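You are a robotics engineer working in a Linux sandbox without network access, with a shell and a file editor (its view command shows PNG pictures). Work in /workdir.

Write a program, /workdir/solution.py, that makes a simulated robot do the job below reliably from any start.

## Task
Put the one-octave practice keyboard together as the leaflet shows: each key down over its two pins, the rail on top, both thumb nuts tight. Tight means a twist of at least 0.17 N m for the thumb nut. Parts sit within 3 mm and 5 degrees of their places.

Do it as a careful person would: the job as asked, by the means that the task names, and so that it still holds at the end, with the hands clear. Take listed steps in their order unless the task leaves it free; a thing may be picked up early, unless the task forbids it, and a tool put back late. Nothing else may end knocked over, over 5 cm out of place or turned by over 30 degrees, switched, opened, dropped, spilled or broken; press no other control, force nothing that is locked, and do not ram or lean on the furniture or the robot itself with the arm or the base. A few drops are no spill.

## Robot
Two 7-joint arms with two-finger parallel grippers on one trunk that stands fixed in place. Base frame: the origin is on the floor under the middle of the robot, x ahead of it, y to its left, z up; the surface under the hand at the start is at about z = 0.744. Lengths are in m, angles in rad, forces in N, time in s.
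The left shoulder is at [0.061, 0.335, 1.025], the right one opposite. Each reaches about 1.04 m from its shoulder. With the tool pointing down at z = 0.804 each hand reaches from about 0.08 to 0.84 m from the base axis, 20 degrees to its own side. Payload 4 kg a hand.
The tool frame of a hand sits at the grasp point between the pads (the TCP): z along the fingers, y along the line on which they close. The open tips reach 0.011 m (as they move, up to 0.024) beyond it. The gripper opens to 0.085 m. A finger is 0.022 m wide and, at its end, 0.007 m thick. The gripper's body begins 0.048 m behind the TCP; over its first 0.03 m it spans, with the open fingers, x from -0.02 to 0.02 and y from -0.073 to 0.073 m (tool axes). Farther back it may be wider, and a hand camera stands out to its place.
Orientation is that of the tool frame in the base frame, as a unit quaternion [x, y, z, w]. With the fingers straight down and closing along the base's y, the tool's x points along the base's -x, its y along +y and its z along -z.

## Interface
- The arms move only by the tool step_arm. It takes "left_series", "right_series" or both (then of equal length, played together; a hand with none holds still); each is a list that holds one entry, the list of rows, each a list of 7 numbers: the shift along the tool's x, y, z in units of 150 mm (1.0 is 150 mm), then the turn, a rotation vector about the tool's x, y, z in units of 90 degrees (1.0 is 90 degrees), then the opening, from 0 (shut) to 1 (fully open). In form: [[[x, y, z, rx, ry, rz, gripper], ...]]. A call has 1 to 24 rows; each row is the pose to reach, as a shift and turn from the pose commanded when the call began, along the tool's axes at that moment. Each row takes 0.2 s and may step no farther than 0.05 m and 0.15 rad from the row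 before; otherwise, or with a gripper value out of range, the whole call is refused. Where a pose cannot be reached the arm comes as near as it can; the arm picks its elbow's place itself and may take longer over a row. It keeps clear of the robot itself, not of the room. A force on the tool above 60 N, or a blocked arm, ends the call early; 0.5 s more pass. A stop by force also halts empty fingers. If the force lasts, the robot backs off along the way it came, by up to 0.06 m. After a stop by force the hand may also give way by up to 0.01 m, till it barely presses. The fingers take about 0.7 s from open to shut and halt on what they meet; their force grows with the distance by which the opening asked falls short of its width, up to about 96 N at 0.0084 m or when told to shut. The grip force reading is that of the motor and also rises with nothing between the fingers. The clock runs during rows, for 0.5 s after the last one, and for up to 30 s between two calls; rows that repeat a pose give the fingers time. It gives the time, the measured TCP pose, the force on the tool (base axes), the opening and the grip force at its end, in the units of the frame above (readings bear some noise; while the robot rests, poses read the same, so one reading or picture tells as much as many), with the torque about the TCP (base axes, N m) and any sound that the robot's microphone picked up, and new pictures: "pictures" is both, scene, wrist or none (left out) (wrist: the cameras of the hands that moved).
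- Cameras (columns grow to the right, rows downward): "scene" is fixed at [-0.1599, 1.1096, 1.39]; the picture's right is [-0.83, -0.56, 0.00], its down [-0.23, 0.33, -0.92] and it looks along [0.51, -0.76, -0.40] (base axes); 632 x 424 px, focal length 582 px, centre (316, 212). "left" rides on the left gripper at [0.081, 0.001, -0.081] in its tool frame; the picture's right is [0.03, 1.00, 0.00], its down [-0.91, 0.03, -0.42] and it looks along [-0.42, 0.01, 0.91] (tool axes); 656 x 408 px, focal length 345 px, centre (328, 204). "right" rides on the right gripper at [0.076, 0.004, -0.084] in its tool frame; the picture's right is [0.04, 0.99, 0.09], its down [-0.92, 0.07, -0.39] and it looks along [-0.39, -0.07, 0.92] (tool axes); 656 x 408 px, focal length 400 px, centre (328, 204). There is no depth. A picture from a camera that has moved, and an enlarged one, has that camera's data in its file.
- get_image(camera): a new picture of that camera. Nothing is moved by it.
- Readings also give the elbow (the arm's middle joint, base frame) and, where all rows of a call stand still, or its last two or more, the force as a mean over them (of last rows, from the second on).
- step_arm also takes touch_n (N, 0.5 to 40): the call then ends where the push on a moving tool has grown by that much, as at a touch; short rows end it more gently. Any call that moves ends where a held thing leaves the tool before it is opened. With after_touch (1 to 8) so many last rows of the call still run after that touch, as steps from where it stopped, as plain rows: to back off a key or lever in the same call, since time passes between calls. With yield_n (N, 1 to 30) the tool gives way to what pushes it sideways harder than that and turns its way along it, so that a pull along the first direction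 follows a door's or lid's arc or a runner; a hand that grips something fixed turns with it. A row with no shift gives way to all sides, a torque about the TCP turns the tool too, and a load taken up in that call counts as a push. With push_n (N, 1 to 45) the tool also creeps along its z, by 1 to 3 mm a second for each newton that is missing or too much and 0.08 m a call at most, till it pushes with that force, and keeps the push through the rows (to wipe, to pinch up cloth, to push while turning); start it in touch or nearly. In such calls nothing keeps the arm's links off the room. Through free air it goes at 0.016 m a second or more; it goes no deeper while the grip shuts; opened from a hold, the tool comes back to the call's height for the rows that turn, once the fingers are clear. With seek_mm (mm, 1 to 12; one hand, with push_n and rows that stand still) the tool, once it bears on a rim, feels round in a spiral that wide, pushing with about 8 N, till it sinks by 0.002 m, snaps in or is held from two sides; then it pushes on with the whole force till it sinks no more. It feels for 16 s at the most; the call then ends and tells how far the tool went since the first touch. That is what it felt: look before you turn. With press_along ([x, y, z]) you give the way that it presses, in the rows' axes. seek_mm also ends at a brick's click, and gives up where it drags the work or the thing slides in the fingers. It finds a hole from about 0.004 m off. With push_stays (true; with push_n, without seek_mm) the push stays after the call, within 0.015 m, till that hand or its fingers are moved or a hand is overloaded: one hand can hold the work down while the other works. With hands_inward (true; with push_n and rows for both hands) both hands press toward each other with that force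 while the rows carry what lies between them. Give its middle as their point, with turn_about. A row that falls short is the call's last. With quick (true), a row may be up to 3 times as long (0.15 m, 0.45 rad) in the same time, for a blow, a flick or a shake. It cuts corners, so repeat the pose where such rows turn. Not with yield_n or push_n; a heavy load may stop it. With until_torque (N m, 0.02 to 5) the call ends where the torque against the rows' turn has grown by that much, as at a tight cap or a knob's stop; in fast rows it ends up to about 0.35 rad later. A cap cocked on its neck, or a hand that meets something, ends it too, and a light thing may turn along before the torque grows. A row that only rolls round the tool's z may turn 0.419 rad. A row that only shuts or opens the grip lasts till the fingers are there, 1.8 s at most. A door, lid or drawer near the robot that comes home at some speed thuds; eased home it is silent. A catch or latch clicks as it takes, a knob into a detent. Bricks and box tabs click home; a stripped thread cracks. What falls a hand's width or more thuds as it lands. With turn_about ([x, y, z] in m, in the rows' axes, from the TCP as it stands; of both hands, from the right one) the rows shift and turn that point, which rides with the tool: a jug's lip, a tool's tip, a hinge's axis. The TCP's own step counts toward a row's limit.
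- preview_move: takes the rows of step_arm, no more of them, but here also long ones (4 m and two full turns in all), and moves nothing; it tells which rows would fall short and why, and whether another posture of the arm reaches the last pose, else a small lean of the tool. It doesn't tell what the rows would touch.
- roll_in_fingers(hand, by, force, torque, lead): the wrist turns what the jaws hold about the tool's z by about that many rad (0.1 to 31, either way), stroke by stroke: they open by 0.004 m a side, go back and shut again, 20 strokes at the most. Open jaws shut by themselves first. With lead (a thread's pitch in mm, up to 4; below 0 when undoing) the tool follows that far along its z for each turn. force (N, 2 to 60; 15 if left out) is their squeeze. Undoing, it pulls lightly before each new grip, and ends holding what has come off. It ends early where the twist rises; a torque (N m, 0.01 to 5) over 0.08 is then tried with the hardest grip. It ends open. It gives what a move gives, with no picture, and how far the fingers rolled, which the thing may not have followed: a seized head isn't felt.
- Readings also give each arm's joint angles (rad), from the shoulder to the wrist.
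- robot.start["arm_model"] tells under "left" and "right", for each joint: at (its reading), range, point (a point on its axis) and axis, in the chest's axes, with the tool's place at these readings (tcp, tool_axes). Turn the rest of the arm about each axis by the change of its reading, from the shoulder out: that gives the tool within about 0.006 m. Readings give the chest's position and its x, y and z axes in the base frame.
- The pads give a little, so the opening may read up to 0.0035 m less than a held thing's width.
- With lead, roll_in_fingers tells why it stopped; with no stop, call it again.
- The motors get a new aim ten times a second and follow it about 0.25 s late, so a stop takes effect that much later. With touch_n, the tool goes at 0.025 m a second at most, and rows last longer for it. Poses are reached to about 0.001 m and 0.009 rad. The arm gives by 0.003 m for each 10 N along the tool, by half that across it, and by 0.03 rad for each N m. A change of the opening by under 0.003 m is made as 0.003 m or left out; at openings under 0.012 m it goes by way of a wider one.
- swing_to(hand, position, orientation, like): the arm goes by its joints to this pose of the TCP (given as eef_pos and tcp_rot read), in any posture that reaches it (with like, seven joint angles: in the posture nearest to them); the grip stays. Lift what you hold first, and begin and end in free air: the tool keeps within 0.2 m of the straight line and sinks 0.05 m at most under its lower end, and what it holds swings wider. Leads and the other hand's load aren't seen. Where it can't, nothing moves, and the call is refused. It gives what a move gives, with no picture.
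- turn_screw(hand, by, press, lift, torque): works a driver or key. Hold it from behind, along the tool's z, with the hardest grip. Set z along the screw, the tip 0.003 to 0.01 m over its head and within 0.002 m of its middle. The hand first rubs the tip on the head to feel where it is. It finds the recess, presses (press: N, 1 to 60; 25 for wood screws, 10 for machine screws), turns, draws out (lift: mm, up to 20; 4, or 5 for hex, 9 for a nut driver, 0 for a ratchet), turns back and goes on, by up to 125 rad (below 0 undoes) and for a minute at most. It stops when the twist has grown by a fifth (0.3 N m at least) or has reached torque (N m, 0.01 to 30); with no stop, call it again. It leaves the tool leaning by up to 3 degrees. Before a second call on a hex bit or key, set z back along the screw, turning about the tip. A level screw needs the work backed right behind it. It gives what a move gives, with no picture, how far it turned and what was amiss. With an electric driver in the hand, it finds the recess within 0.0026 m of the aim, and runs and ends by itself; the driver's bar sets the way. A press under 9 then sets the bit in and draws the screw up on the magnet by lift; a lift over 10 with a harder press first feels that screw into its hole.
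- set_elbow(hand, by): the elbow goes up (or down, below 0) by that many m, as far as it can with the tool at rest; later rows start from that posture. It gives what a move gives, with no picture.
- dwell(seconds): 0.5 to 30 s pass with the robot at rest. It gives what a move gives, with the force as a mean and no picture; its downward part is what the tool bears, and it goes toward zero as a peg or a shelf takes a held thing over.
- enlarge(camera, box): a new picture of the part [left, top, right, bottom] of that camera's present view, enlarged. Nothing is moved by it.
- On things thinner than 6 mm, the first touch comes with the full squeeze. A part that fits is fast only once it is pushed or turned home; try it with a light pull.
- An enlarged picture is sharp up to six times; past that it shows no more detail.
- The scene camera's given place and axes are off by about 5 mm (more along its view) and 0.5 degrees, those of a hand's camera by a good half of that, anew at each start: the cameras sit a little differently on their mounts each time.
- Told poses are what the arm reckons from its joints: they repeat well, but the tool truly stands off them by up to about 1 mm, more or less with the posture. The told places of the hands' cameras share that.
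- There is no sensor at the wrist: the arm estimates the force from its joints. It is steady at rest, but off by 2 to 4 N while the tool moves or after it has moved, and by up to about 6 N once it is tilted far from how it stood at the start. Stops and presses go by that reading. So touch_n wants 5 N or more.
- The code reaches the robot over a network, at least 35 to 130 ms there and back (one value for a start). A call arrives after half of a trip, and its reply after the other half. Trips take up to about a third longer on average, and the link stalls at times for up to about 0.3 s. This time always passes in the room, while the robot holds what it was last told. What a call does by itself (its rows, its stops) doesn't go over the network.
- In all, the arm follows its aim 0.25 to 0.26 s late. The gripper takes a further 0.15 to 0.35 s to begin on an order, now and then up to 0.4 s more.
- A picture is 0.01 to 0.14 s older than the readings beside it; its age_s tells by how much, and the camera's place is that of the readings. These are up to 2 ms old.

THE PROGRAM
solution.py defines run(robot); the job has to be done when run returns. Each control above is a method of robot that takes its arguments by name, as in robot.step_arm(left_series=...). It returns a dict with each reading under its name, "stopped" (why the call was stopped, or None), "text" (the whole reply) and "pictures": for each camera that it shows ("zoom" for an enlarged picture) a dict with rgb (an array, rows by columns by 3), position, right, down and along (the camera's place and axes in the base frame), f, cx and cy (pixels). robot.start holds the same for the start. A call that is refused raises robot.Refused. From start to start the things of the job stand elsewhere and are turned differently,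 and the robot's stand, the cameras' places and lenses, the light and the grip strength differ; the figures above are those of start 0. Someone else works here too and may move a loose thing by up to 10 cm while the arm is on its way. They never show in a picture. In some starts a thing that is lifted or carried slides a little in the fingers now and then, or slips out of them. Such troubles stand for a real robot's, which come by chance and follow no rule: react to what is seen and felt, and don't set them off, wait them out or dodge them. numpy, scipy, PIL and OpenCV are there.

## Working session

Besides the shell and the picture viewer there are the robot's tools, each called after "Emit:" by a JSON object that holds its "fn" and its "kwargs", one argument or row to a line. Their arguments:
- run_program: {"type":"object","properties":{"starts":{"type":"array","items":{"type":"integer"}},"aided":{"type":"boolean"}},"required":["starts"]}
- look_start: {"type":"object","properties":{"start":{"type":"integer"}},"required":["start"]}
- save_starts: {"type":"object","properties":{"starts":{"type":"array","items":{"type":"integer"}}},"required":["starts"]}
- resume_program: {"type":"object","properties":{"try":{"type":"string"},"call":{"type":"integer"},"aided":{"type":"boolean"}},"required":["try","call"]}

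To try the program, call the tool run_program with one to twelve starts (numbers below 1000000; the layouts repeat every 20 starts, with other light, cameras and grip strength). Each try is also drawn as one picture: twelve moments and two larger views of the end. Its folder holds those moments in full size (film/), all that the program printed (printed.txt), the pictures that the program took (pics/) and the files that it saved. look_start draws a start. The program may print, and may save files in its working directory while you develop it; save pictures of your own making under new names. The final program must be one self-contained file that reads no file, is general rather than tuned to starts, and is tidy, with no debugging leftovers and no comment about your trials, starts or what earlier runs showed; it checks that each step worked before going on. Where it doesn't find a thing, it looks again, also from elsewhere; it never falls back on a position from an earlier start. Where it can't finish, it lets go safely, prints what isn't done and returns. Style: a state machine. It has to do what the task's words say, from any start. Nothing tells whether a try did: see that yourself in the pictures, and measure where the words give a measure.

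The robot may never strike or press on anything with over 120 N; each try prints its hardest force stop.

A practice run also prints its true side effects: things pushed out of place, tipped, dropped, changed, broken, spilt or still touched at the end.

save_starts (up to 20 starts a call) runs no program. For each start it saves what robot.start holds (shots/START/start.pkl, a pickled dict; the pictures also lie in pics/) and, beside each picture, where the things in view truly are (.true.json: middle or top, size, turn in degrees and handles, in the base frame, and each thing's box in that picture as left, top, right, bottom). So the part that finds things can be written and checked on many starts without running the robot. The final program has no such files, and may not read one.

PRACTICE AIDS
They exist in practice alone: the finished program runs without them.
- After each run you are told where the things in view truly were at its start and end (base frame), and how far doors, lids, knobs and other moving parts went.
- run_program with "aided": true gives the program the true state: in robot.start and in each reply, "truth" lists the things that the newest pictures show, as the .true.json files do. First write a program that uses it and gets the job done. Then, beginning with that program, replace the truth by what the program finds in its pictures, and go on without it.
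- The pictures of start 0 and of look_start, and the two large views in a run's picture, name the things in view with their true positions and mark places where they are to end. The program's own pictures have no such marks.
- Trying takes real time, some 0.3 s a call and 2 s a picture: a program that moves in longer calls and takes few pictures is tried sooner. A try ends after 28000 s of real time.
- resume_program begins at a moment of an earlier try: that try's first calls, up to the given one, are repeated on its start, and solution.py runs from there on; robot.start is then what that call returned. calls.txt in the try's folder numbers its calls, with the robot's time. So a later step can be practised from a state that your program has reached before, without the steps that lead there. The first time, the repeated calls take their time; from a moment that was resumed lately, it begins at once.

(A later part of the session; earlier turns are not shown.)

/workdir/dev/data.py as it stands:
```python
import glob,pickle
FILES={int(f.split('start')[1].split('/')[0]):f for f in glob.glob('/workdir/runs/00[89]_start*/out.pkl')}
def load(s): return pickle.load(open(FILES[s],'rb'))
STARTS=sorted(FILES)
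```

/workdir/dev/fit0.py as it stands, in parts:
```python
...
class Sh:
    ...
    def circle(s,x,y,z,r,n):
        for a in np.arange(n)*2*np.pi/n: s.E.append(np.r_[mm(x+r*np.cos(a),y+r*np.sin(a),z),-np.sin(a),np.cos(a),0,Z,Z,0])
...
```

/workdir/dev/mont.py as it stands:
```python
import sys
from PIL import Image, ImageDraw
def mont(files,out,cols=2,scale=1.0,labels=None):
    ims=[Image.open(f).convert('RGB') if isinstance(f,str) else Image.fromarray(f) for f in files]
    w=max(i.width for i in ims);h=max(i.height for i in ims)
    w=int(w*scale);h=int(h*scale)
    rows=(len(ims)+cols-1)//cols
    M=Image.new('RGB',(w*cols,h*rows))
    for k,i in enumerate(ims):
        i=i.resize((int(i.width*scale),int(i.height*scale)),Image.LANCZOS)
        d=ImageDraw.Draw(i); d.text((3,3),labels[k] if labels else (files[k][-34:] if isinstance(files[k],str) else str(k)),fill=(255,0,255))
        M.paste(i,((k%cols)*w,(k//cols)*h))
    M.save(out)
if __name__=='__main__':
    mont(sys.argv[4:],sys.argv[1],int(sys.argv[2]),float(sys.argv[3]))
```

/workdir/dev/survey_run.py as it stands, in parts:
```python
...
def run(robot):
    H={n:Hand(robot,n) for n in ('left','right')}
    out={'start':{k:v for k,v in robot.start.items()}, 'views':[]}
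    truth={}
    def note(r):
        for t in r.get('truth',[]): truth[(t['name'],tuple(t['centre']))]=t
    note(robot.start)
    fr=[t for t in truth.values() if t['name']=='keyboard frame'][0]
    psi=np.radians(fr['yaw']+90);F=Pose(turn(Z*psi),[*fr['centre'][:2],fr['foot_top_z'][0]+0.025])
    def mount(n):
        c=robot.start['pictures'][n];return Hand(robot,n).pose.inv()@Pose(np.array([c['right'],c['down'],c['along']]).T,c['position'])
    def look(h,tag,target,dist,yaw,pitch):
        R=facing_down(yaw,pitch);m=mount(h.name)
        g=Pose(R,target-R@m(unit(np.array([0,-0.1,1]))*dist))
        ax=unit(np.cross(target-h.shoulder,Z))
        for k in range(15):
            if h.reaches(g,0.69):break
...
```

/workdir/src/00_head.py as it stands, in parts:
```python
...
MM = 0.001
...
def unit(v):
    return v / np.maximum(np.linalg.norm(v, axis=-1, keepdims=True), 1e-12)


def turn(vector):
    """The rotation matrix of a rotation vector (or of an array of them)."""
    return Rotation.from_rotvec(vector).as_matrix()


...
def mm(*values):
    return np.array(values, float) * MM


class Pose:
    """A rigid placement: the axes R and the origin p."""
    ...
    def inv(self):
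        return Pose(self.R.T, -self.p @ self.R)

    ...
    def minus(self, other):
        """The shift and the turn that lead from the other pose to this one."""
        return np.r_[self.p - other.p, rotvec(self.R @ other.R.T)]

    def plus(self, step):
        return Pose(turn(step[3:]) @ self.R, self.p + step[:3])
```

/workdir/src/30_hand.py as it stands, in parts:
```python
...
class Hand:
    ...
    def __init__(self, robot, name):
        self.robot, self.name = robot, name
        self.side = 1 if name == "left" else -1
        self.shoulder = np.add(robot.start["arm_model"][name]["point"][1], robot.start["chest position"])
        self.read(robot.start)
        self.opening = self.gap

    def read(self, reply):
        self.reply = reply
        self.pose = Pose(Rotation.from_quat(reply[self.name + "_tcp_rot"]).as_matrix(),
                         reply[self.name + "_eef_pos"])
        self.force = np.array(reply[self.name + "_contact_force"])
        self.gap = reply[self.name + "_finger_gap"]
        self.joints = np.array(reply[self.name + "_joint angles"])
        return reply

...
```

View /workdir/pics/a.png

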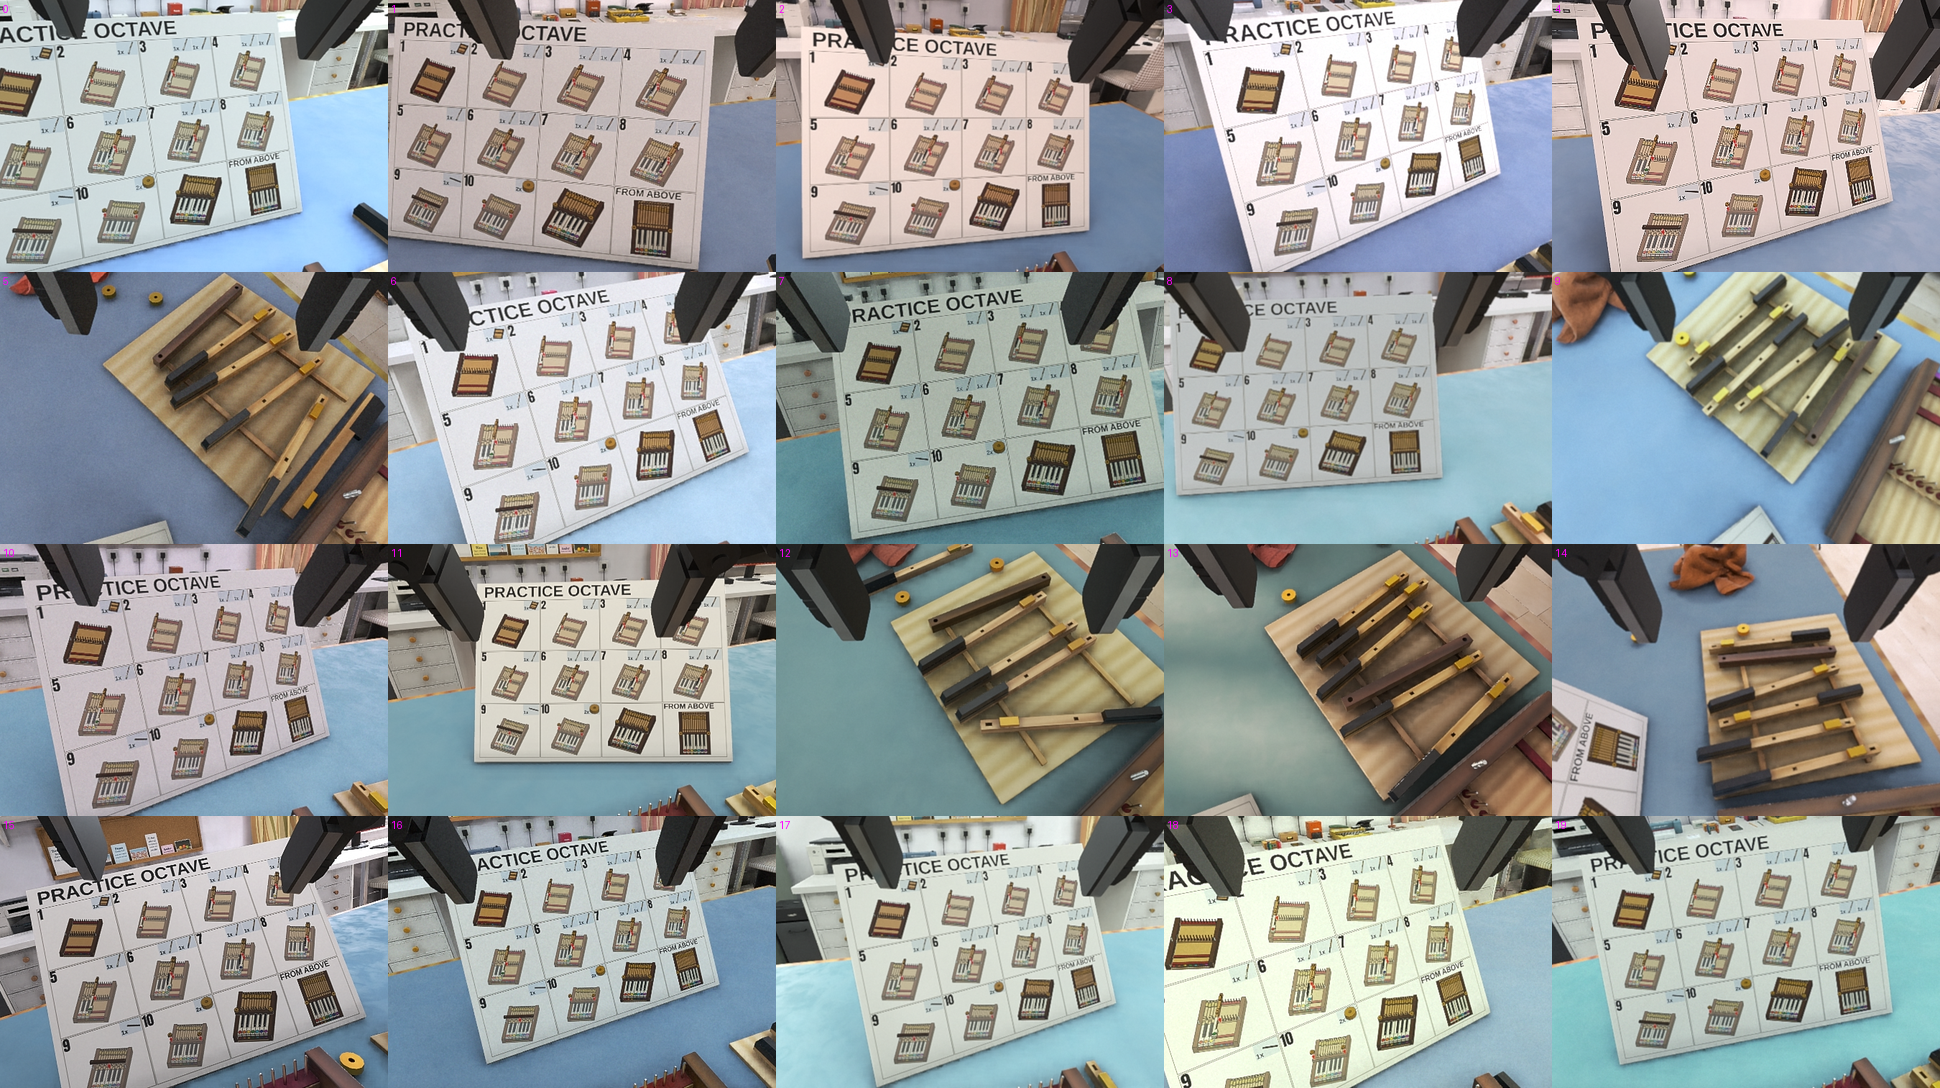

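```bash
cd /workdir
cat > src/10_shapes.py <<'E'
# ------------------------------------------------------------------------------------------- parts
# Sizes are in mm at scale 1. x runs from the front of the keyboard to its rear and is 0 at the
# balance pins, y runs to the left, z up from a part's underside.

WOOD, WHITE, BLACK, BROWN, BRASS, FELT, HOLE, TABLE = range(8)

HEAD_PITCH = 22.63
PIN_Y = np.r_[3.5 - (np.arange(5) + 0.5) * 3 / 5, 0.5 - (np.arange(7) + 0.5) * 4 / 7] * HEAD_PITCH
WHITE_SEATS = dict(C=0, D=2, E=4, F=5, G=7, A=9, B=11)
HEAD_Y = {note: (3 - k) * HEAD_PITCH - PIN_Y[seat] for k, (note, seat) in enumerate(WHITE_SEATS.items())}
WEIGHT_X = dict(C=82, D=82, E=82, F=82, G=82, A=82, B=82, black=82)
REAR_PIN_X, PIN_TOP, BED, CHEEK_TOP = 106.0, 57.0, 23.2, 42.0
STUD_X, STUD_Y, STUD_TOP = -22.3, 90.8, 70.6
KEY_HALF, KEY_TOP, RAIL_TOP, NUT_RADIUS, NUT_TOP = 6.0, 15.1, 17.0, 11.7, 14.1


class Shape:
    """What a part looks like: points along its edges, spots on its faces, and solid boxes."""

    def __init__(self):
        self.edges, self.spots, self.boxes = [], [], []

    def edge(self, a, b, face, other_face, radius=0.0):
        a, b = np.array(a, float), np.array(b, float)
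        count = int(np.ceil(1.3 * np.linalg.norm(b - a) ** 0.6))
        for t in np.arange(1, count + 1) / (count + 1):
            self.edges.append(np.r_[(a + (b - a) * t) * MM, unit(b - a), face, other_face, radius * MM])

    def outline(self, x, y, z, faces=(Z, Z, Z, Z), up=Z):
        corners = [(x[0], y[0], z), (x[1], y[0], z), (x[1], y[1], z), (x[0], y[1], z)]
        for k in range(4):
            self.edge(corners[k], corners[(k + 1) % 4], up, faces[k])

    def stripe(self, x, y, z):
        for at in x:
            self.edge((at, y[0], z), (at, y[1], z), Z, Z)

    def ring(self, x, y, z, radius, count, up=Z, solid=False):
        for angle in np.arange(count) * 2 * np.pi / count:
            out = np.array([np.cos(angle), np.sin(angle), 0])
            self.edges.append(np.r_[mm(x, y, z) + out * radius * MM, np.cross(Z, out), up, out if solid else up, 0])

    def rod(self, x, y, z, radius):
        for side in (-radius, radius):
            self.edge((x, y, z[0]), (x, y, z[1]), Z, -Z, side)

    def paint(self, material, xs, ys, zs, face=Z):
        for point in itertools.product(*map(np.atleast_1d, (xs, ys, zs))):
            self.spots.append(np.r_[mm(*point), face, material])

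    def coat(self, material, xs, y, z):
        """Spots along the middle of the four long faces of a box."""
        for side, k in ((-1, 0), (1, 1)):
            self.paint(material, xs, y[k], np.mean(z), Y * side)
            self.paint(material, xs, np.mean(y), z[k], Z * side)

    def solid(self, x, y, z):
        self.boxes.append(np.transpose([x, y, z]) * MM)

    def box(self, x, y, z):
        self.solid(x, y, z)
        self.outline(x, y, z[1], (-Y, X, Y, -X))
        if z[0] == 0:
            self.outline(x, y, 0, (-Y, X, Y, -X), -Z)
        for i, j in itertools.product((0, 1), repeat=2):
            self.edge((x[i], y[j], z[0]), (x[i], y[j], z[1]), X * (2 * i - 1), Y * (2 * j - 1))

    def slot(self, x, half, top):
        for z, up in ((top, Z), (0, -Z)):
            self.outline((x - half, x + half), (-2.05, 2.05), z, (up,) * 4, up)
            self.paint(HOLE, x, 0, z, up)

    def done(self):
        self.edges, self.spots, self.boxes = map(np.array, (self.edges, self.spots, self.boxes))
        return self


def key_shape(name):
    shape = Shape()
    width, height = (-KEY_HALF, KEY_HALF), (0, KEY_TOP)
    weight = WEIGHT_X[name]
    shape.box((weight - 11.3, weight + 11.3), (-5.2, 5.2), (KEY_TOP - 0.5, 22.5))
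    shape.coat(BRASS, weight + np.array([-7, 0, 7]), (-5.2, 5.2), (KEY_TOP, 22.5))
    shape.coat(WOOD, [-24, -18, 18, 30, 42, 54], width, height)
    shape.slot(REAR_PIN_X, 4.0, KEY_TOP)
    if name == "black":
        shape.box((-32.4, 115.3), width, height)
        shape.box((-104, -31.9), width, height)
        shape.solid((-100, -31.9), (-4.8, 4.8), (KEY_TOP - 0.5, 26.6))
        shape.outline((-99.1, -31.9), (-4.8, 4.8), 26.6, (-Y, X, Y, -X))
        shape.coat(BLACK, np.linspace(-96, -35, 7), width, (0, 26.6))
        shape.slot(0, 2.7, KEY_TOP)
    else:
        y = HEAD_Y[name]
        shape.box((-106.3, 115.3), width, height)
        shape.box((-148.9, -105.8), (y - 10.7, y + 10.7), height)
        shape.box((-12.5, 12.5), width, (KEY_TOP - 0.5, 24.7))
        shape.stripe([-29.8], width, KEY_TOP)
        shape.ring(-135.7, y, KEY_TOP, 7.0, 12)
        shape.coat(WHITE, [-146, -124, -117, -110], (y - 10.7, y + 10.7), height)
        shape.paint(WHITE, np.linspace(-96, -33, 6), 0, KEY_TOP)
        shape.slot(0, 2.7, 24.7)
    return shape.done()


def rail_shape():
    shape = Shape()
    shape.box((-100.1, 100.1), (-7.1, 7.1), (0, RAIL_TOP))
    shape.coat(BROWN, np.r_[-97, np.linspace(-80, 80, 9), 97], (-7.1, 7.1), (0, RAIL_TOP))
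    for x, (z, up) in itertools.product((-STUD_Y, STUD_Y), ((0, -Z), (RAIL_TOP, Z))):
        shape.ring(x, 0, z, 3.4, 12, up)
        shape.paint(HOLE, x, 0, z, up)
    return shape.done()


def nut_shape():
    shape = Shape()
    shape.solid((-10, 10), (-5.8, 5.8), (0, NUT_TOP))
    shape.solid((-5.8, 5.8), (-10, 10), (0, NUT_TOP))
    shape.rod(0, 0, (0, NUT_TOP), NUT_RADIUS)
    for z, up in ((0, -Z), (NUT_TOP, Z)):
        shape.ring(0, 0, z, NUT_RADIUS, 25, up, solid=True)
        shape.ring(0, 0, z, 3.3, 12, up)
        shape.paint(HOLE, 0, 0, z, up)
        shape.paint(BRASS, [-5.6, 5.6], [-5.6, 5.6], z, up)
    for angle in np.arange(6) * np.pi / 3:
        out = np.array([np.cos(angle), np.sin(angle), 0])
        shape.paint(BRASS, *out[:2] * NUT_RADIUS, NUT_TOP / 2, out)
    return shape.done()


def frame_shape():
    shape = Shape()
    inside, across = (-80.4, 80.4), np.linspace(-66, 66, 5)
    shape.solid((-160, 119), (-81, 81), (0, 16))
    for side in (-1, 1):
        shape.box((-159.8, 118.5), sorted((80.4 * side, 99.7 * side)), (0, CHEEK_TOP))
        shape.paint(BROWN, np.linspace(-150, 110, 7), 90 * side, CHEEK_TOP)
        shape.rod(STUD_X, STUD_Y * side, (CHEEK_TOP, STUD_TOP - 1), 2.9)
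        shape.ring(STUD_X, STUD_Y * side, STUD_TOP, 2.1, 10)
    for x, z in (((-142.2, -127.8), 18.8), ((-100.5, -88.5), 19.6), ((95.3, 115.3), 22.9)):
        shape.stripe(x, inside, z)
        shape.paint(FELT, x[0] + 6, across, z)
    shape.stripe((-8.4, 8.4), inside, 21.9)
    shape.stripe((-160, -150.8), inside, 22.9)
    shape.paint(WOOD, [-114, -75, -35, 35, 75], across[::2], 16)
    for y in PIN_Y:
        shape.ring(0, y, 23.4, 4.9, 10)
        for x, top in ((0, PIN_TOP), (REAR_PIN_X, 51.1)):
            shape.rod(x, y, (BED, top - 2), 1.55)
            shape.ring(x, y, top, 0.75, 4)
    for y in np.arange(-3, 4) * HEAD_PITCH:
        shape.outline((-159.5, -152.3), (y - 6.9, y + 6.9), 22.9)
    return shape.done()


SHAPES = {name: key_shape(name) for name in WEIGHT_X}
SHAPES.update(rail=rail_shape(), nut=nut_shape(), frame=frame_shape())


class Part:
    """A shape at a place. All parts share the scale that is measured on the frame."""

    def __init__(self, name, pose, scale):
        self.name, self.pose, self.scale = name, pose, scale
        self.shape = SHAPES[name]

    def at(self, pose):
        return Part(self.name, pose, self.scale)

    def point(self, x, y, z):
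        return self.pose(mm(x, y, z) * self.scale)

    def hides(self, points, eye):
        """Which of the points lie behind this part as seen from the eye."""
        back = self.pose.inv()
        start = back(points)[:, None] / self.scale
        way = back(eye) / self.scale - start + 1e-12
        near = (self.shape.boxes[:, 0] + 0.2 * MM - start) / way
        far = (self.shape.boxes[:, 1] - 0.2 * MM - start) / way
        return (np.maximum(np.minimum(near, far).max(2), 0) < np.maximum(near, far).min(2)).any(1)


E
cat > src/20_view.py <<'E'
# ---------------------------------------------------------------------------------------- pictures

def fingertip(gap):
    """How far the fingertips reach beyond the TCP at this opening."""
    return 0.024 - 0.013 * ((gap - 0.01) / 0.075) ** 2


def finger_boxes(gap):
    """Pads, finger backs and links as boxes (low corner, high corner) in the tool frame."""
    boxes = np.array([[(-11, 0, -40), (11, 7.5, 0)], [(-8, 7, -45), (8, 15, -7)],
                      [(-15, 0, -70), (15, 33, -42)], [(-20, 0, -130), (20, 58, -68)]]) * MM
    boxes += [0, gap / 2, fingertip(gap)]
    return np.concatenate([boxes, np.sort(boxes * [1, -1, 1], axis=1)])


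def sample(image, pixels, how=cv2.INTER_LINEAR):
    """The image's values at an array of pixel positions."""
    flat = pixels.reshape(-1, 2).astype(np.float32)
    grid = np.resize(flat, (len(flat) // 512 + 1, 512, 2))
    values = cv2.remap(image, grid, None, how, borderMode=cv2.BORDER_REPLICATE)
    return values.reshape(-1, *image.shape[2:])[:len(flat)].reshape(pixels.shape[:-1] + image.shape[2:])


def told_pose(picture):
    axes = np.transpose([picture["right"], picture["down"], picture["along"]])
    return Pose(Rotation.from_matrix(axes).as_matrix(), picture["position"])


class Camera:
    """A hand camera: its told place on the tool, how it truly sits against that, and its colour cast."""

    def __init__(self, mount):
        self.mount, self.error, self.cast = mount, Pose(), np.zeros(3)


class View:
    """One picture of a hand camera."""

    def __init__(self, picture, camera, gap):
        self.camera, self.gap, self.told = camera, gap, told_pose(picture)
        self.f, self.centre = picture["f"], np.array([picture["cx"], picture["cy"]]) - 0.5
        self.image = cv2.GaussianBlur(np.float32(picture["rgb"]), (0, 0), 0.7)
        self.level = np.percentile(self.image.mean(2), 75)
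        self.place()

    def place(self, nudge=np.zeros(6)):
        """Sets the camera's pose from its calibration, and masks the fingers and the border."""
        self.pose = (self.told @ self.camera.error).plus(nudge)
        self.tool = self.pose @ (self.camera.mount @ self.camera.error).inv()
        self.free = np.zeros(self.image.shape[:2], np.uint8)
        self.free[3:-3, 3:-3] = 1
        for box in finger_boxes(self.gap):
            corners = np.array(list(itertools.product(*(box + [[-0.7 * MM], [0.7 * MM]]).T)))
            pixels = self.project(self.tool(corners))[0]
            cv2.fillConvexPoly(self.free, cv2.convexHull(np.int32(pixels)), 0)

    def project(self, points):
        local = (points - self.pose.p) @ self.pose.R
        depth = np.maximum(local[..., 2], 0.005)
        return local[..., :2] * (self.f / depth)[..., None] + self.centre, depth

    def rays(self, pixels):
        flat = (pixels - self.centre) / self.f
        return np.concatenate([flat, np.ones_like(flat[..., :1])], axis=-1) @ self.pose.R.T

    def on_level(self, pixels, z):
        rays = self.rays(pixels)
        return self.pose.p + rays * (z - self.pose.p[2]) / np.minimum(rays[..., 2:], -0.05)

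    def shows(self, points, parts=()):
        seen = sample(self.free, self.project(points)[0], cv2.INTER_NEAREST) > 0
        for part in parts:
            seen[seen] = ~part.hides(points[seen], self.pose.p)
        return seen


def visible_edges(part, view, others=()):
    """The part's edge points that the view shows, and the edges' directions there."""
    points, along, face, other_face, radius = np.split(part.shape.edges, [3, 6, 9, 12], axis=1)
    sight = unit(part.pose.inv()(view.pose.p) / part.scale - points)
    facing = np.maximum((sight * face).sum(1), (sight * other_face).sum(1)) > 0.1
    points = part.pose((points + radius * unit(np.cross(along, sight))) * part.scale)[facing]
    seen = view.shows(points, [part, *others])
    return points[seen], along[facing][seen] @ part.pose.R.T


def match_edges(part, view, reach, others=()):
    """Looks for the part's edges within reach of where they should show.

    Gives the edge points, how their offsets change as they move (pixels per m), their offsets
    (pixels) and weights, which are 0 where no edge shows.
    """
    points, along = visible_edges(part, view, others)
    if not len(points):
        return points, points, np.zeros(0), np.zeros(0)
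    pixels, depth = view.project(points)
    tangent = unit(view.project(points + along * 1e-4)[0] - pixels)
    normal = tangent[:, ::-1] * [1, -1]
    slope = np.c_[normal * view.f, -((pixels - view.centre) * normal).sum(1)] @ view.pose.R.T / depth[:, None]
    span = np.clip(reach * view.f / depth, 1.2, 30)
    steps = np.arange(-int(2.5 * span.max()) - 2, int(2.5 * span.max()) + 3) / 2
    line = pixels[:, None] + steps[:, None] * normal[:, None]
    profile = sum(sample(view.image, line + k * tangent[:, None], cv2.INTER_CUBIC) for k in (-0.7, 0.7)) / 2
    contrast = np.linalg.norm(profile[:, 2:] - profile[:, :-2], axis=2) / view.level
    before, here, after, steps = contrast[:, :-2], contrast[:, 1:-1], contrast[:, 2:], steps[2:-2]
    peak = (here > before) & (here >= after) & (here > 0.035) & (sample(view.free, line[:, 2:-2]) > 0)
    merit = peak * np.sqrt(here) * np.exp(-(steps / span[:, None]) ** 2)
    best = np.arange(len(points)), merit.argmax(1)
    offset = steps[best[1]] + 0.25 * (before - after)[best] / np.minimum((before - 2 * here + after)[best], -1e-6)
    weight = peak[best] * np.minimum(here[best] / 0.15, 1) / (np.maximum(span / 3, 0.5) ** 2 + offset ** 2)
    return points, slope, np.where(peak[best], offset, 99.0), weight


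def fit(part, views, reaches, leeway, others=(), guess=None):
    """The part moved so that its edges lie on those in the views.

    The reaches (mm) narrow from round to round; leeway tells how far it may shift (mm) and turn
    (mrad) from the guess, along and about the base axes.
    """
    guess, stiffness = guess or part.pose, mm(*leeway) ** -2
    for reach in mm(*reaches):
        normal, pull = np.diag(stiffness), stiffness * guess.minus(part.pose)
        for view in views:
            points, slope, offset, weight = match_edges(part, view, reach, others)
            rows = np.c_[slope, np.cross(points - part.pose.p, slope)]
            normal += rows.T @ (rows * weight[:, None]) / 4
            pull += rows.T @ (weight * offset) / 4
        part = part.at(part.pose.plus(np.linalg.solve(normal, pull)))
    return part


def support(part, views, others=()):
    """The share of the part's visible edge points that lie on an edge in the views."""
    hits = []
    for view in views:
        _, slope, offset, _ = match_edges(part, view, 0.7 * MM, others)
        hits.extend(np.abs(offset) < np.maximum(0.8, 0.45 * MM * np.linalg.norm(slope, axis=1)))
    return np.sum(hits) / (len(hits) + 10)


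def calibrate(frame, views):
    """Fits the frame's pose and scale together with how the cameras truly sit on the hands."""
    cameras = list(dict.fromkeys(view.camera for view in views))
    leeway = [(50, 50, 50, 1, 1, 200)] + [(4, 4, 4, 6, 6, 6)] * len(cameras) + [(0.4,) * 3 + (0.8,) * 3] * len(views)
    stiffness = np.r_[mm(*np.ravel(leeway)), 0.03] ** -2
    total = np.zeros(len(stiffness))
    for reach in mm(9, 9, 7, 7, 5, 5, 4, 3, 3, 2, 2, 1.5, 1, 1, 1):
        normal, pull = np.diag(stiffness), -stiffness * total
        for k, view in enumerate(views):
            points, slope, offset, weight = match_edges(frame, view, reach)
            arm, lever = points - frame.pose.p, np.cross(points - view.pose.p, slope)
            rows = np.zeros((len(points), len(leeway), 6))
            rows[:, 0] = np.c_[slope, np.cross(arm, slope)]
            rows[:, 1 + cameras.index(view.camera)] = -np.c_[slope @ view.pose.R, lever @ view.pose.R]
            rows[:, 1 + len(cameras) + k] = -np.c_[slope, lever]
            rows = np.c_[rows.reshape(len(points), 6 * len(leeway)), (slope * arm).sum(1)]
            normal += rows.T @ (rows * weight[:, None]) / 10
            pull += rows.T @ (weight * offset) / 10
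        step = np.linalg.solve(normal, pull)
        total += step
        frame = Part("frame", frame.pose.plus(step[:6]), frame.scale * (1 + step[-1]))
        sums = total[6:-1].reshape(-1, 6)
        for camera, error in zip(cameras, sums):
            camera.error = Pose().plus(error)
        for view, nudge in zip(views, sums[len(cameras):]):
            view.place(nudge)
    return frame


E
cat > dev/lib.py <<'E'
import glob,sys,os,pickle,time
os.environ.setdefault('OPENBLAS_NUM_THREADS','1')
sys.path.insert(0,'/workdir/dev')
for _f in sorted(glob.glob('/workdir/src/*.py')): exec(compile(open(_f).read(),_f,'exec'))
from data import *
from mont import mont
np.set_printoptions(precision=2,suppress=True,linewidth=170)
def setup(s):
    d=load(s);st=d['start'];cams={}
    for n in('left','right'):
        cams[n]=Camera(Pose(Rotation.from_quat(st[n+'_tcp_rot']).as_matrix(),st[n+'_eef_pos']).inv()@told_pose(st['pictures'][n]))
    V=[]
    for v in d['views']:
        w=View(v['pic'],cams[v['hand']],v['gap']);w.tag=v['tag'];w.hand=v['hand'];w.rgb=v['pic']['rgb'];V.append(w)
    T=[]
    for t in d['truth']:
        if not any(u['name']==t['name'] and np.linalg.norm(np.subtract(u['centre'],t['centre']))<.006 for u in T):T.append(t)
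    return V,cams,T
def true_frame(T):
    t=[t for t in T if t['name']=='keyboard frame'][0];R=turn(Z*np.radians(t['yaw']+90));k=t['size'][1]/.280
    return Part('frame',Pose(R,np.array([*t['centre'][:2],t['foot_top_z'][0]])+R@mm(20.7,0,0)*k),k)
def draw(view,parts,k=2,mask=False,box=None):
    im=cv2.resize(view.rgb,None,fx=k,fy=k,interpolation=cv2.INTER_CUBIC)
    if mask:
        c,_=cv2.findContours(cv2.resize(view.free,None,fx=k,fy=k),cv2.RETR_LIST,cv2.CHAIN_APPROX_SIMPLE);cv2.drawContours(im,c,-1,(255,0,0),1)
    for i,p in enumerate(parts):
        col=[(0,255,0),(255,0,255),(0,255,255),(255,0,0)][i%4]
        for u in view.project(visible_edges(p,view,parts)[0])[0]: cv2.circle(im,tuple(int(x) for x in ((u+.5)*k-.5)*16),int(8+4*k),col,-1,cv2.LINE_AA,4)
        u=view.project(p.pose.p)[0]*k
        if abs(u).max()<5000:cv2.putText(im,p.name,(int(u[0])+12,int(u[1])),0,.45,col,1)
    if box is not None: im=np.ascontiguousarray(im[int(box[1]*k):int(box[3]*k),int(box[0]*k):int(box[2]*k)])
    return im
E
cat > dev/t_cal.py <<'E'
exec(open('dev/lib.py').read())
out={}
for s in STARTS:
    V,cams,T=setup(s);f0=true_frame(T);t=time.time()
    cv=[v for v in V if v.tag in('find','cal')]
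    f=calibrate(Part('frame',f0.pose.plus(np.r_[mm(3,-3,5),0,0,.02]),1.0),cv)
    print(s,f.pose.minus(f0.pose)*1000,round(f.scale/f0.scale,4),np.array([support(f,[v]) for v in cv]),[c.error.minus(Pose())*1000 for c in cams.values()][0].round(1),round(time.time()-t,1))
    out[s]=((f.pose.R,f.pose.p,f.scale),{n:(c.error.R,c.error.p) for n,c in cams.items()})
    if s==9: mont([draw(v,[f],1.5,True) for v in cv[1:3]],'pics/a.png',2)
pickle.dump(out,open('dev/cal.pkl','wb'))
E
python3 dev/t_cal.py
```

```text
0 [ 0.31 -0.64 -0.16 -0.42 -0.67  3.04] 1.0022 [0.73 0.76 0.75 0.66 0.86 0.8  0.8  0.79] [-0.2  0.4 -3.9 -4.  -1.1  2.7] 0.9
1 [-0.29  0.27 -0.55  0.43 -0.42  5.46] 0.9977 [0.84 0.79 0.85 0.82 0.51 0.79 0.76 0.78] [ 1.3 -2.3 -2.7 -3.8  1.5 -3.6] 0.9
2 [ 1.99 -0.53  1.18  0.66  0.22  0.97] 1.0177 [0.9  0.35 0.84 0.51 0.89 0.38 0.4  0.75] [ 0.9  4.  -6.5 -0.5  1.7 -1.2] 0.8
3 [ 0.24 -0.54 -0.05 -0.12 -0.96  4.16] 1.0006 [0.84 0.79 0.79 0.78 0.84 0.78 0.78 0.78] [-0.   0.5 -4.  -3.9  0.2 -4.3] 0.8
4 [ 0.05 -0.23  0.06  0.27 -0.84  3.7 ] 1.0029 [0.88 0.8  0.83 0.76 0.87 0.8  0.84 0.82] [-1.6 -0.3 -1.4 -1.9  5.7  0.6] 0.8
5 [ 0.32  0.1   0.48 -0.08 -0.86  1.56] 0.9988 [0.87 0.81 0.81 0.72 0.85 0.76 0.81 0.76] [ 1.8  0.6  0.1  2.5 -5.4 -5.3] 0.8
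6 [ 0.46  0.45  0.79  0.58 -1.25 -5.33] 1.0005 [0.88 0.81 0.83 0.81 0.82 0.79 0.73 0.71] [-1.3 -2.7  1.8 -5.6 -2.3 -3.3] 0.8
7 [ 0.7  -0.36  0.09 -0.2  -1.29  1.8 ] 1.002 [0.88 0.73 0.73 0.65 0.91 0.79 0.81 0.79] [ 0.1 -1.8  1.1 -1.9  0.2 -2.6] 0.8
8 [ 3.48 -0.78  0.18  0.6   0.03 -1.49] 1.0202 [0.83 0.41 0.8  0.5  0.77 0.37 0.43 0.47] [ 1.2 -0.7 -6.7 -9.1  4.6  0.4] 0.8
9 [ 0.66 -0.01  0.29  0.97 -1.7   3.28] 1.0004 [0.8  0.78 0.84 0.8  0.73 0.72 0.71 0.66] [-1.8 -0.9 -1.9 -0.7  3.7  1.6] 0.8
10 [ 0.4  -0.26  0.43  0.37 -1.39  4.22] 0.9971 [0.88 0.83 0.86 0.8  0.87 0.81 0.83 0.78] [-1.1 -1.9  1.7  0.3 -3.2 -0.1] 0.8
11 [ 0.3  -0.52  2.09  0.49 -1.31 -6.5 ] 0.9934 [0.47 0.8  0.44 0.43 0.88 0.82 0.8  0.82] [ 1.6  4.3 -1.1 11.  -1.9 -0.4] 0.8
12 [ 0.03 -0.46 -0.21  0.81 -0.67 -5.22] 1.0033 [0.91 0.8  0.82 0.81 0.88 0.81 0.82 0.76] [-4.8  0.5 -2.1  2.4  3.6 -1.8] 0.9
13 [-1.13 -0.82  1.41 -0.55 -0.79  0.33] 1.0008 [0.82 0.79 0.82 0.81 0.8  0.8  0.81 0.78] [-1.3 -2.6 -1.  -0.5  1.2  4.4] 0.9
14 [ 0.65  0.1  -1.49  0.26 -0.73  5.17] 1.0041 [0.87 0.76 0.77 0.59 0.9  0.73 0.37 0.65] [ 1.1 -0.1 -1.4  3.   5.8 -0.2] 0.9
15 [-1.09  0.16  3.55 -0.57 -1.91  7.79] 0.9609 [0.37 0.78 0.81 0.77 0.45 0.74 0.83 0.87] [-3.4 -0.2  3.4 -1.5  4.8 -1.6] 0.9
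16 [ 0.44  0.04  1.43  0.52 -1.62  6.72] 1.0001 [0.88 0.8  0.83 0.78 0.9  0.83 0.83 0.77] [ 0.1 -0.   3.2 -0.6  6.2  0.7] 0.9
17 [ 0.73 -0.31  2.91  0.04 -0.18  4.09] 1.0034 [0.92 0.36 0.87 0.56 0.88 0.69 0.76 0.76] [ 0.9  2.1 -1.5 -2.3 -1.3  7.1] 0.8
18 [ 1.53 -0.45  0.05 -0.64 -0.05  5.51] 1.005 [0.53 0.43 0.44 0.46 0.91 0.61 0.43 0.81] [ 2.3  1.8 -3.6 10.3 -5.7 -0.1] 0.8
19 [-0.3  -0.56  1.73  0.12 -1.15 -4.79] 0.9966 [0.85 0.81 0.85 0.79 0.78 0.8  0.8  0.76] [-2.4  0.3 -5.9  0.9  1.7 -1. ] 0.8
40 [ 0.29 -0.8   0.14 -0.36 -0.62 -0.81] 1.0005 [0.86 0.82 0.86 0.81 0.88 0.83 0.83 0.88] [-3.6 -1.5 -5.2 -1.   2.9 -2.4] 0.8
42 [ 0.27 -0.03 -0.54  0.46 -0.27  0.91] 1.0026 [0.91 0.83 0.87 0.79 0.87 0.81 0.83 0.77] [-1.8 -1.3  2.7 -2.1 -3.3  2.3] 0.8
```

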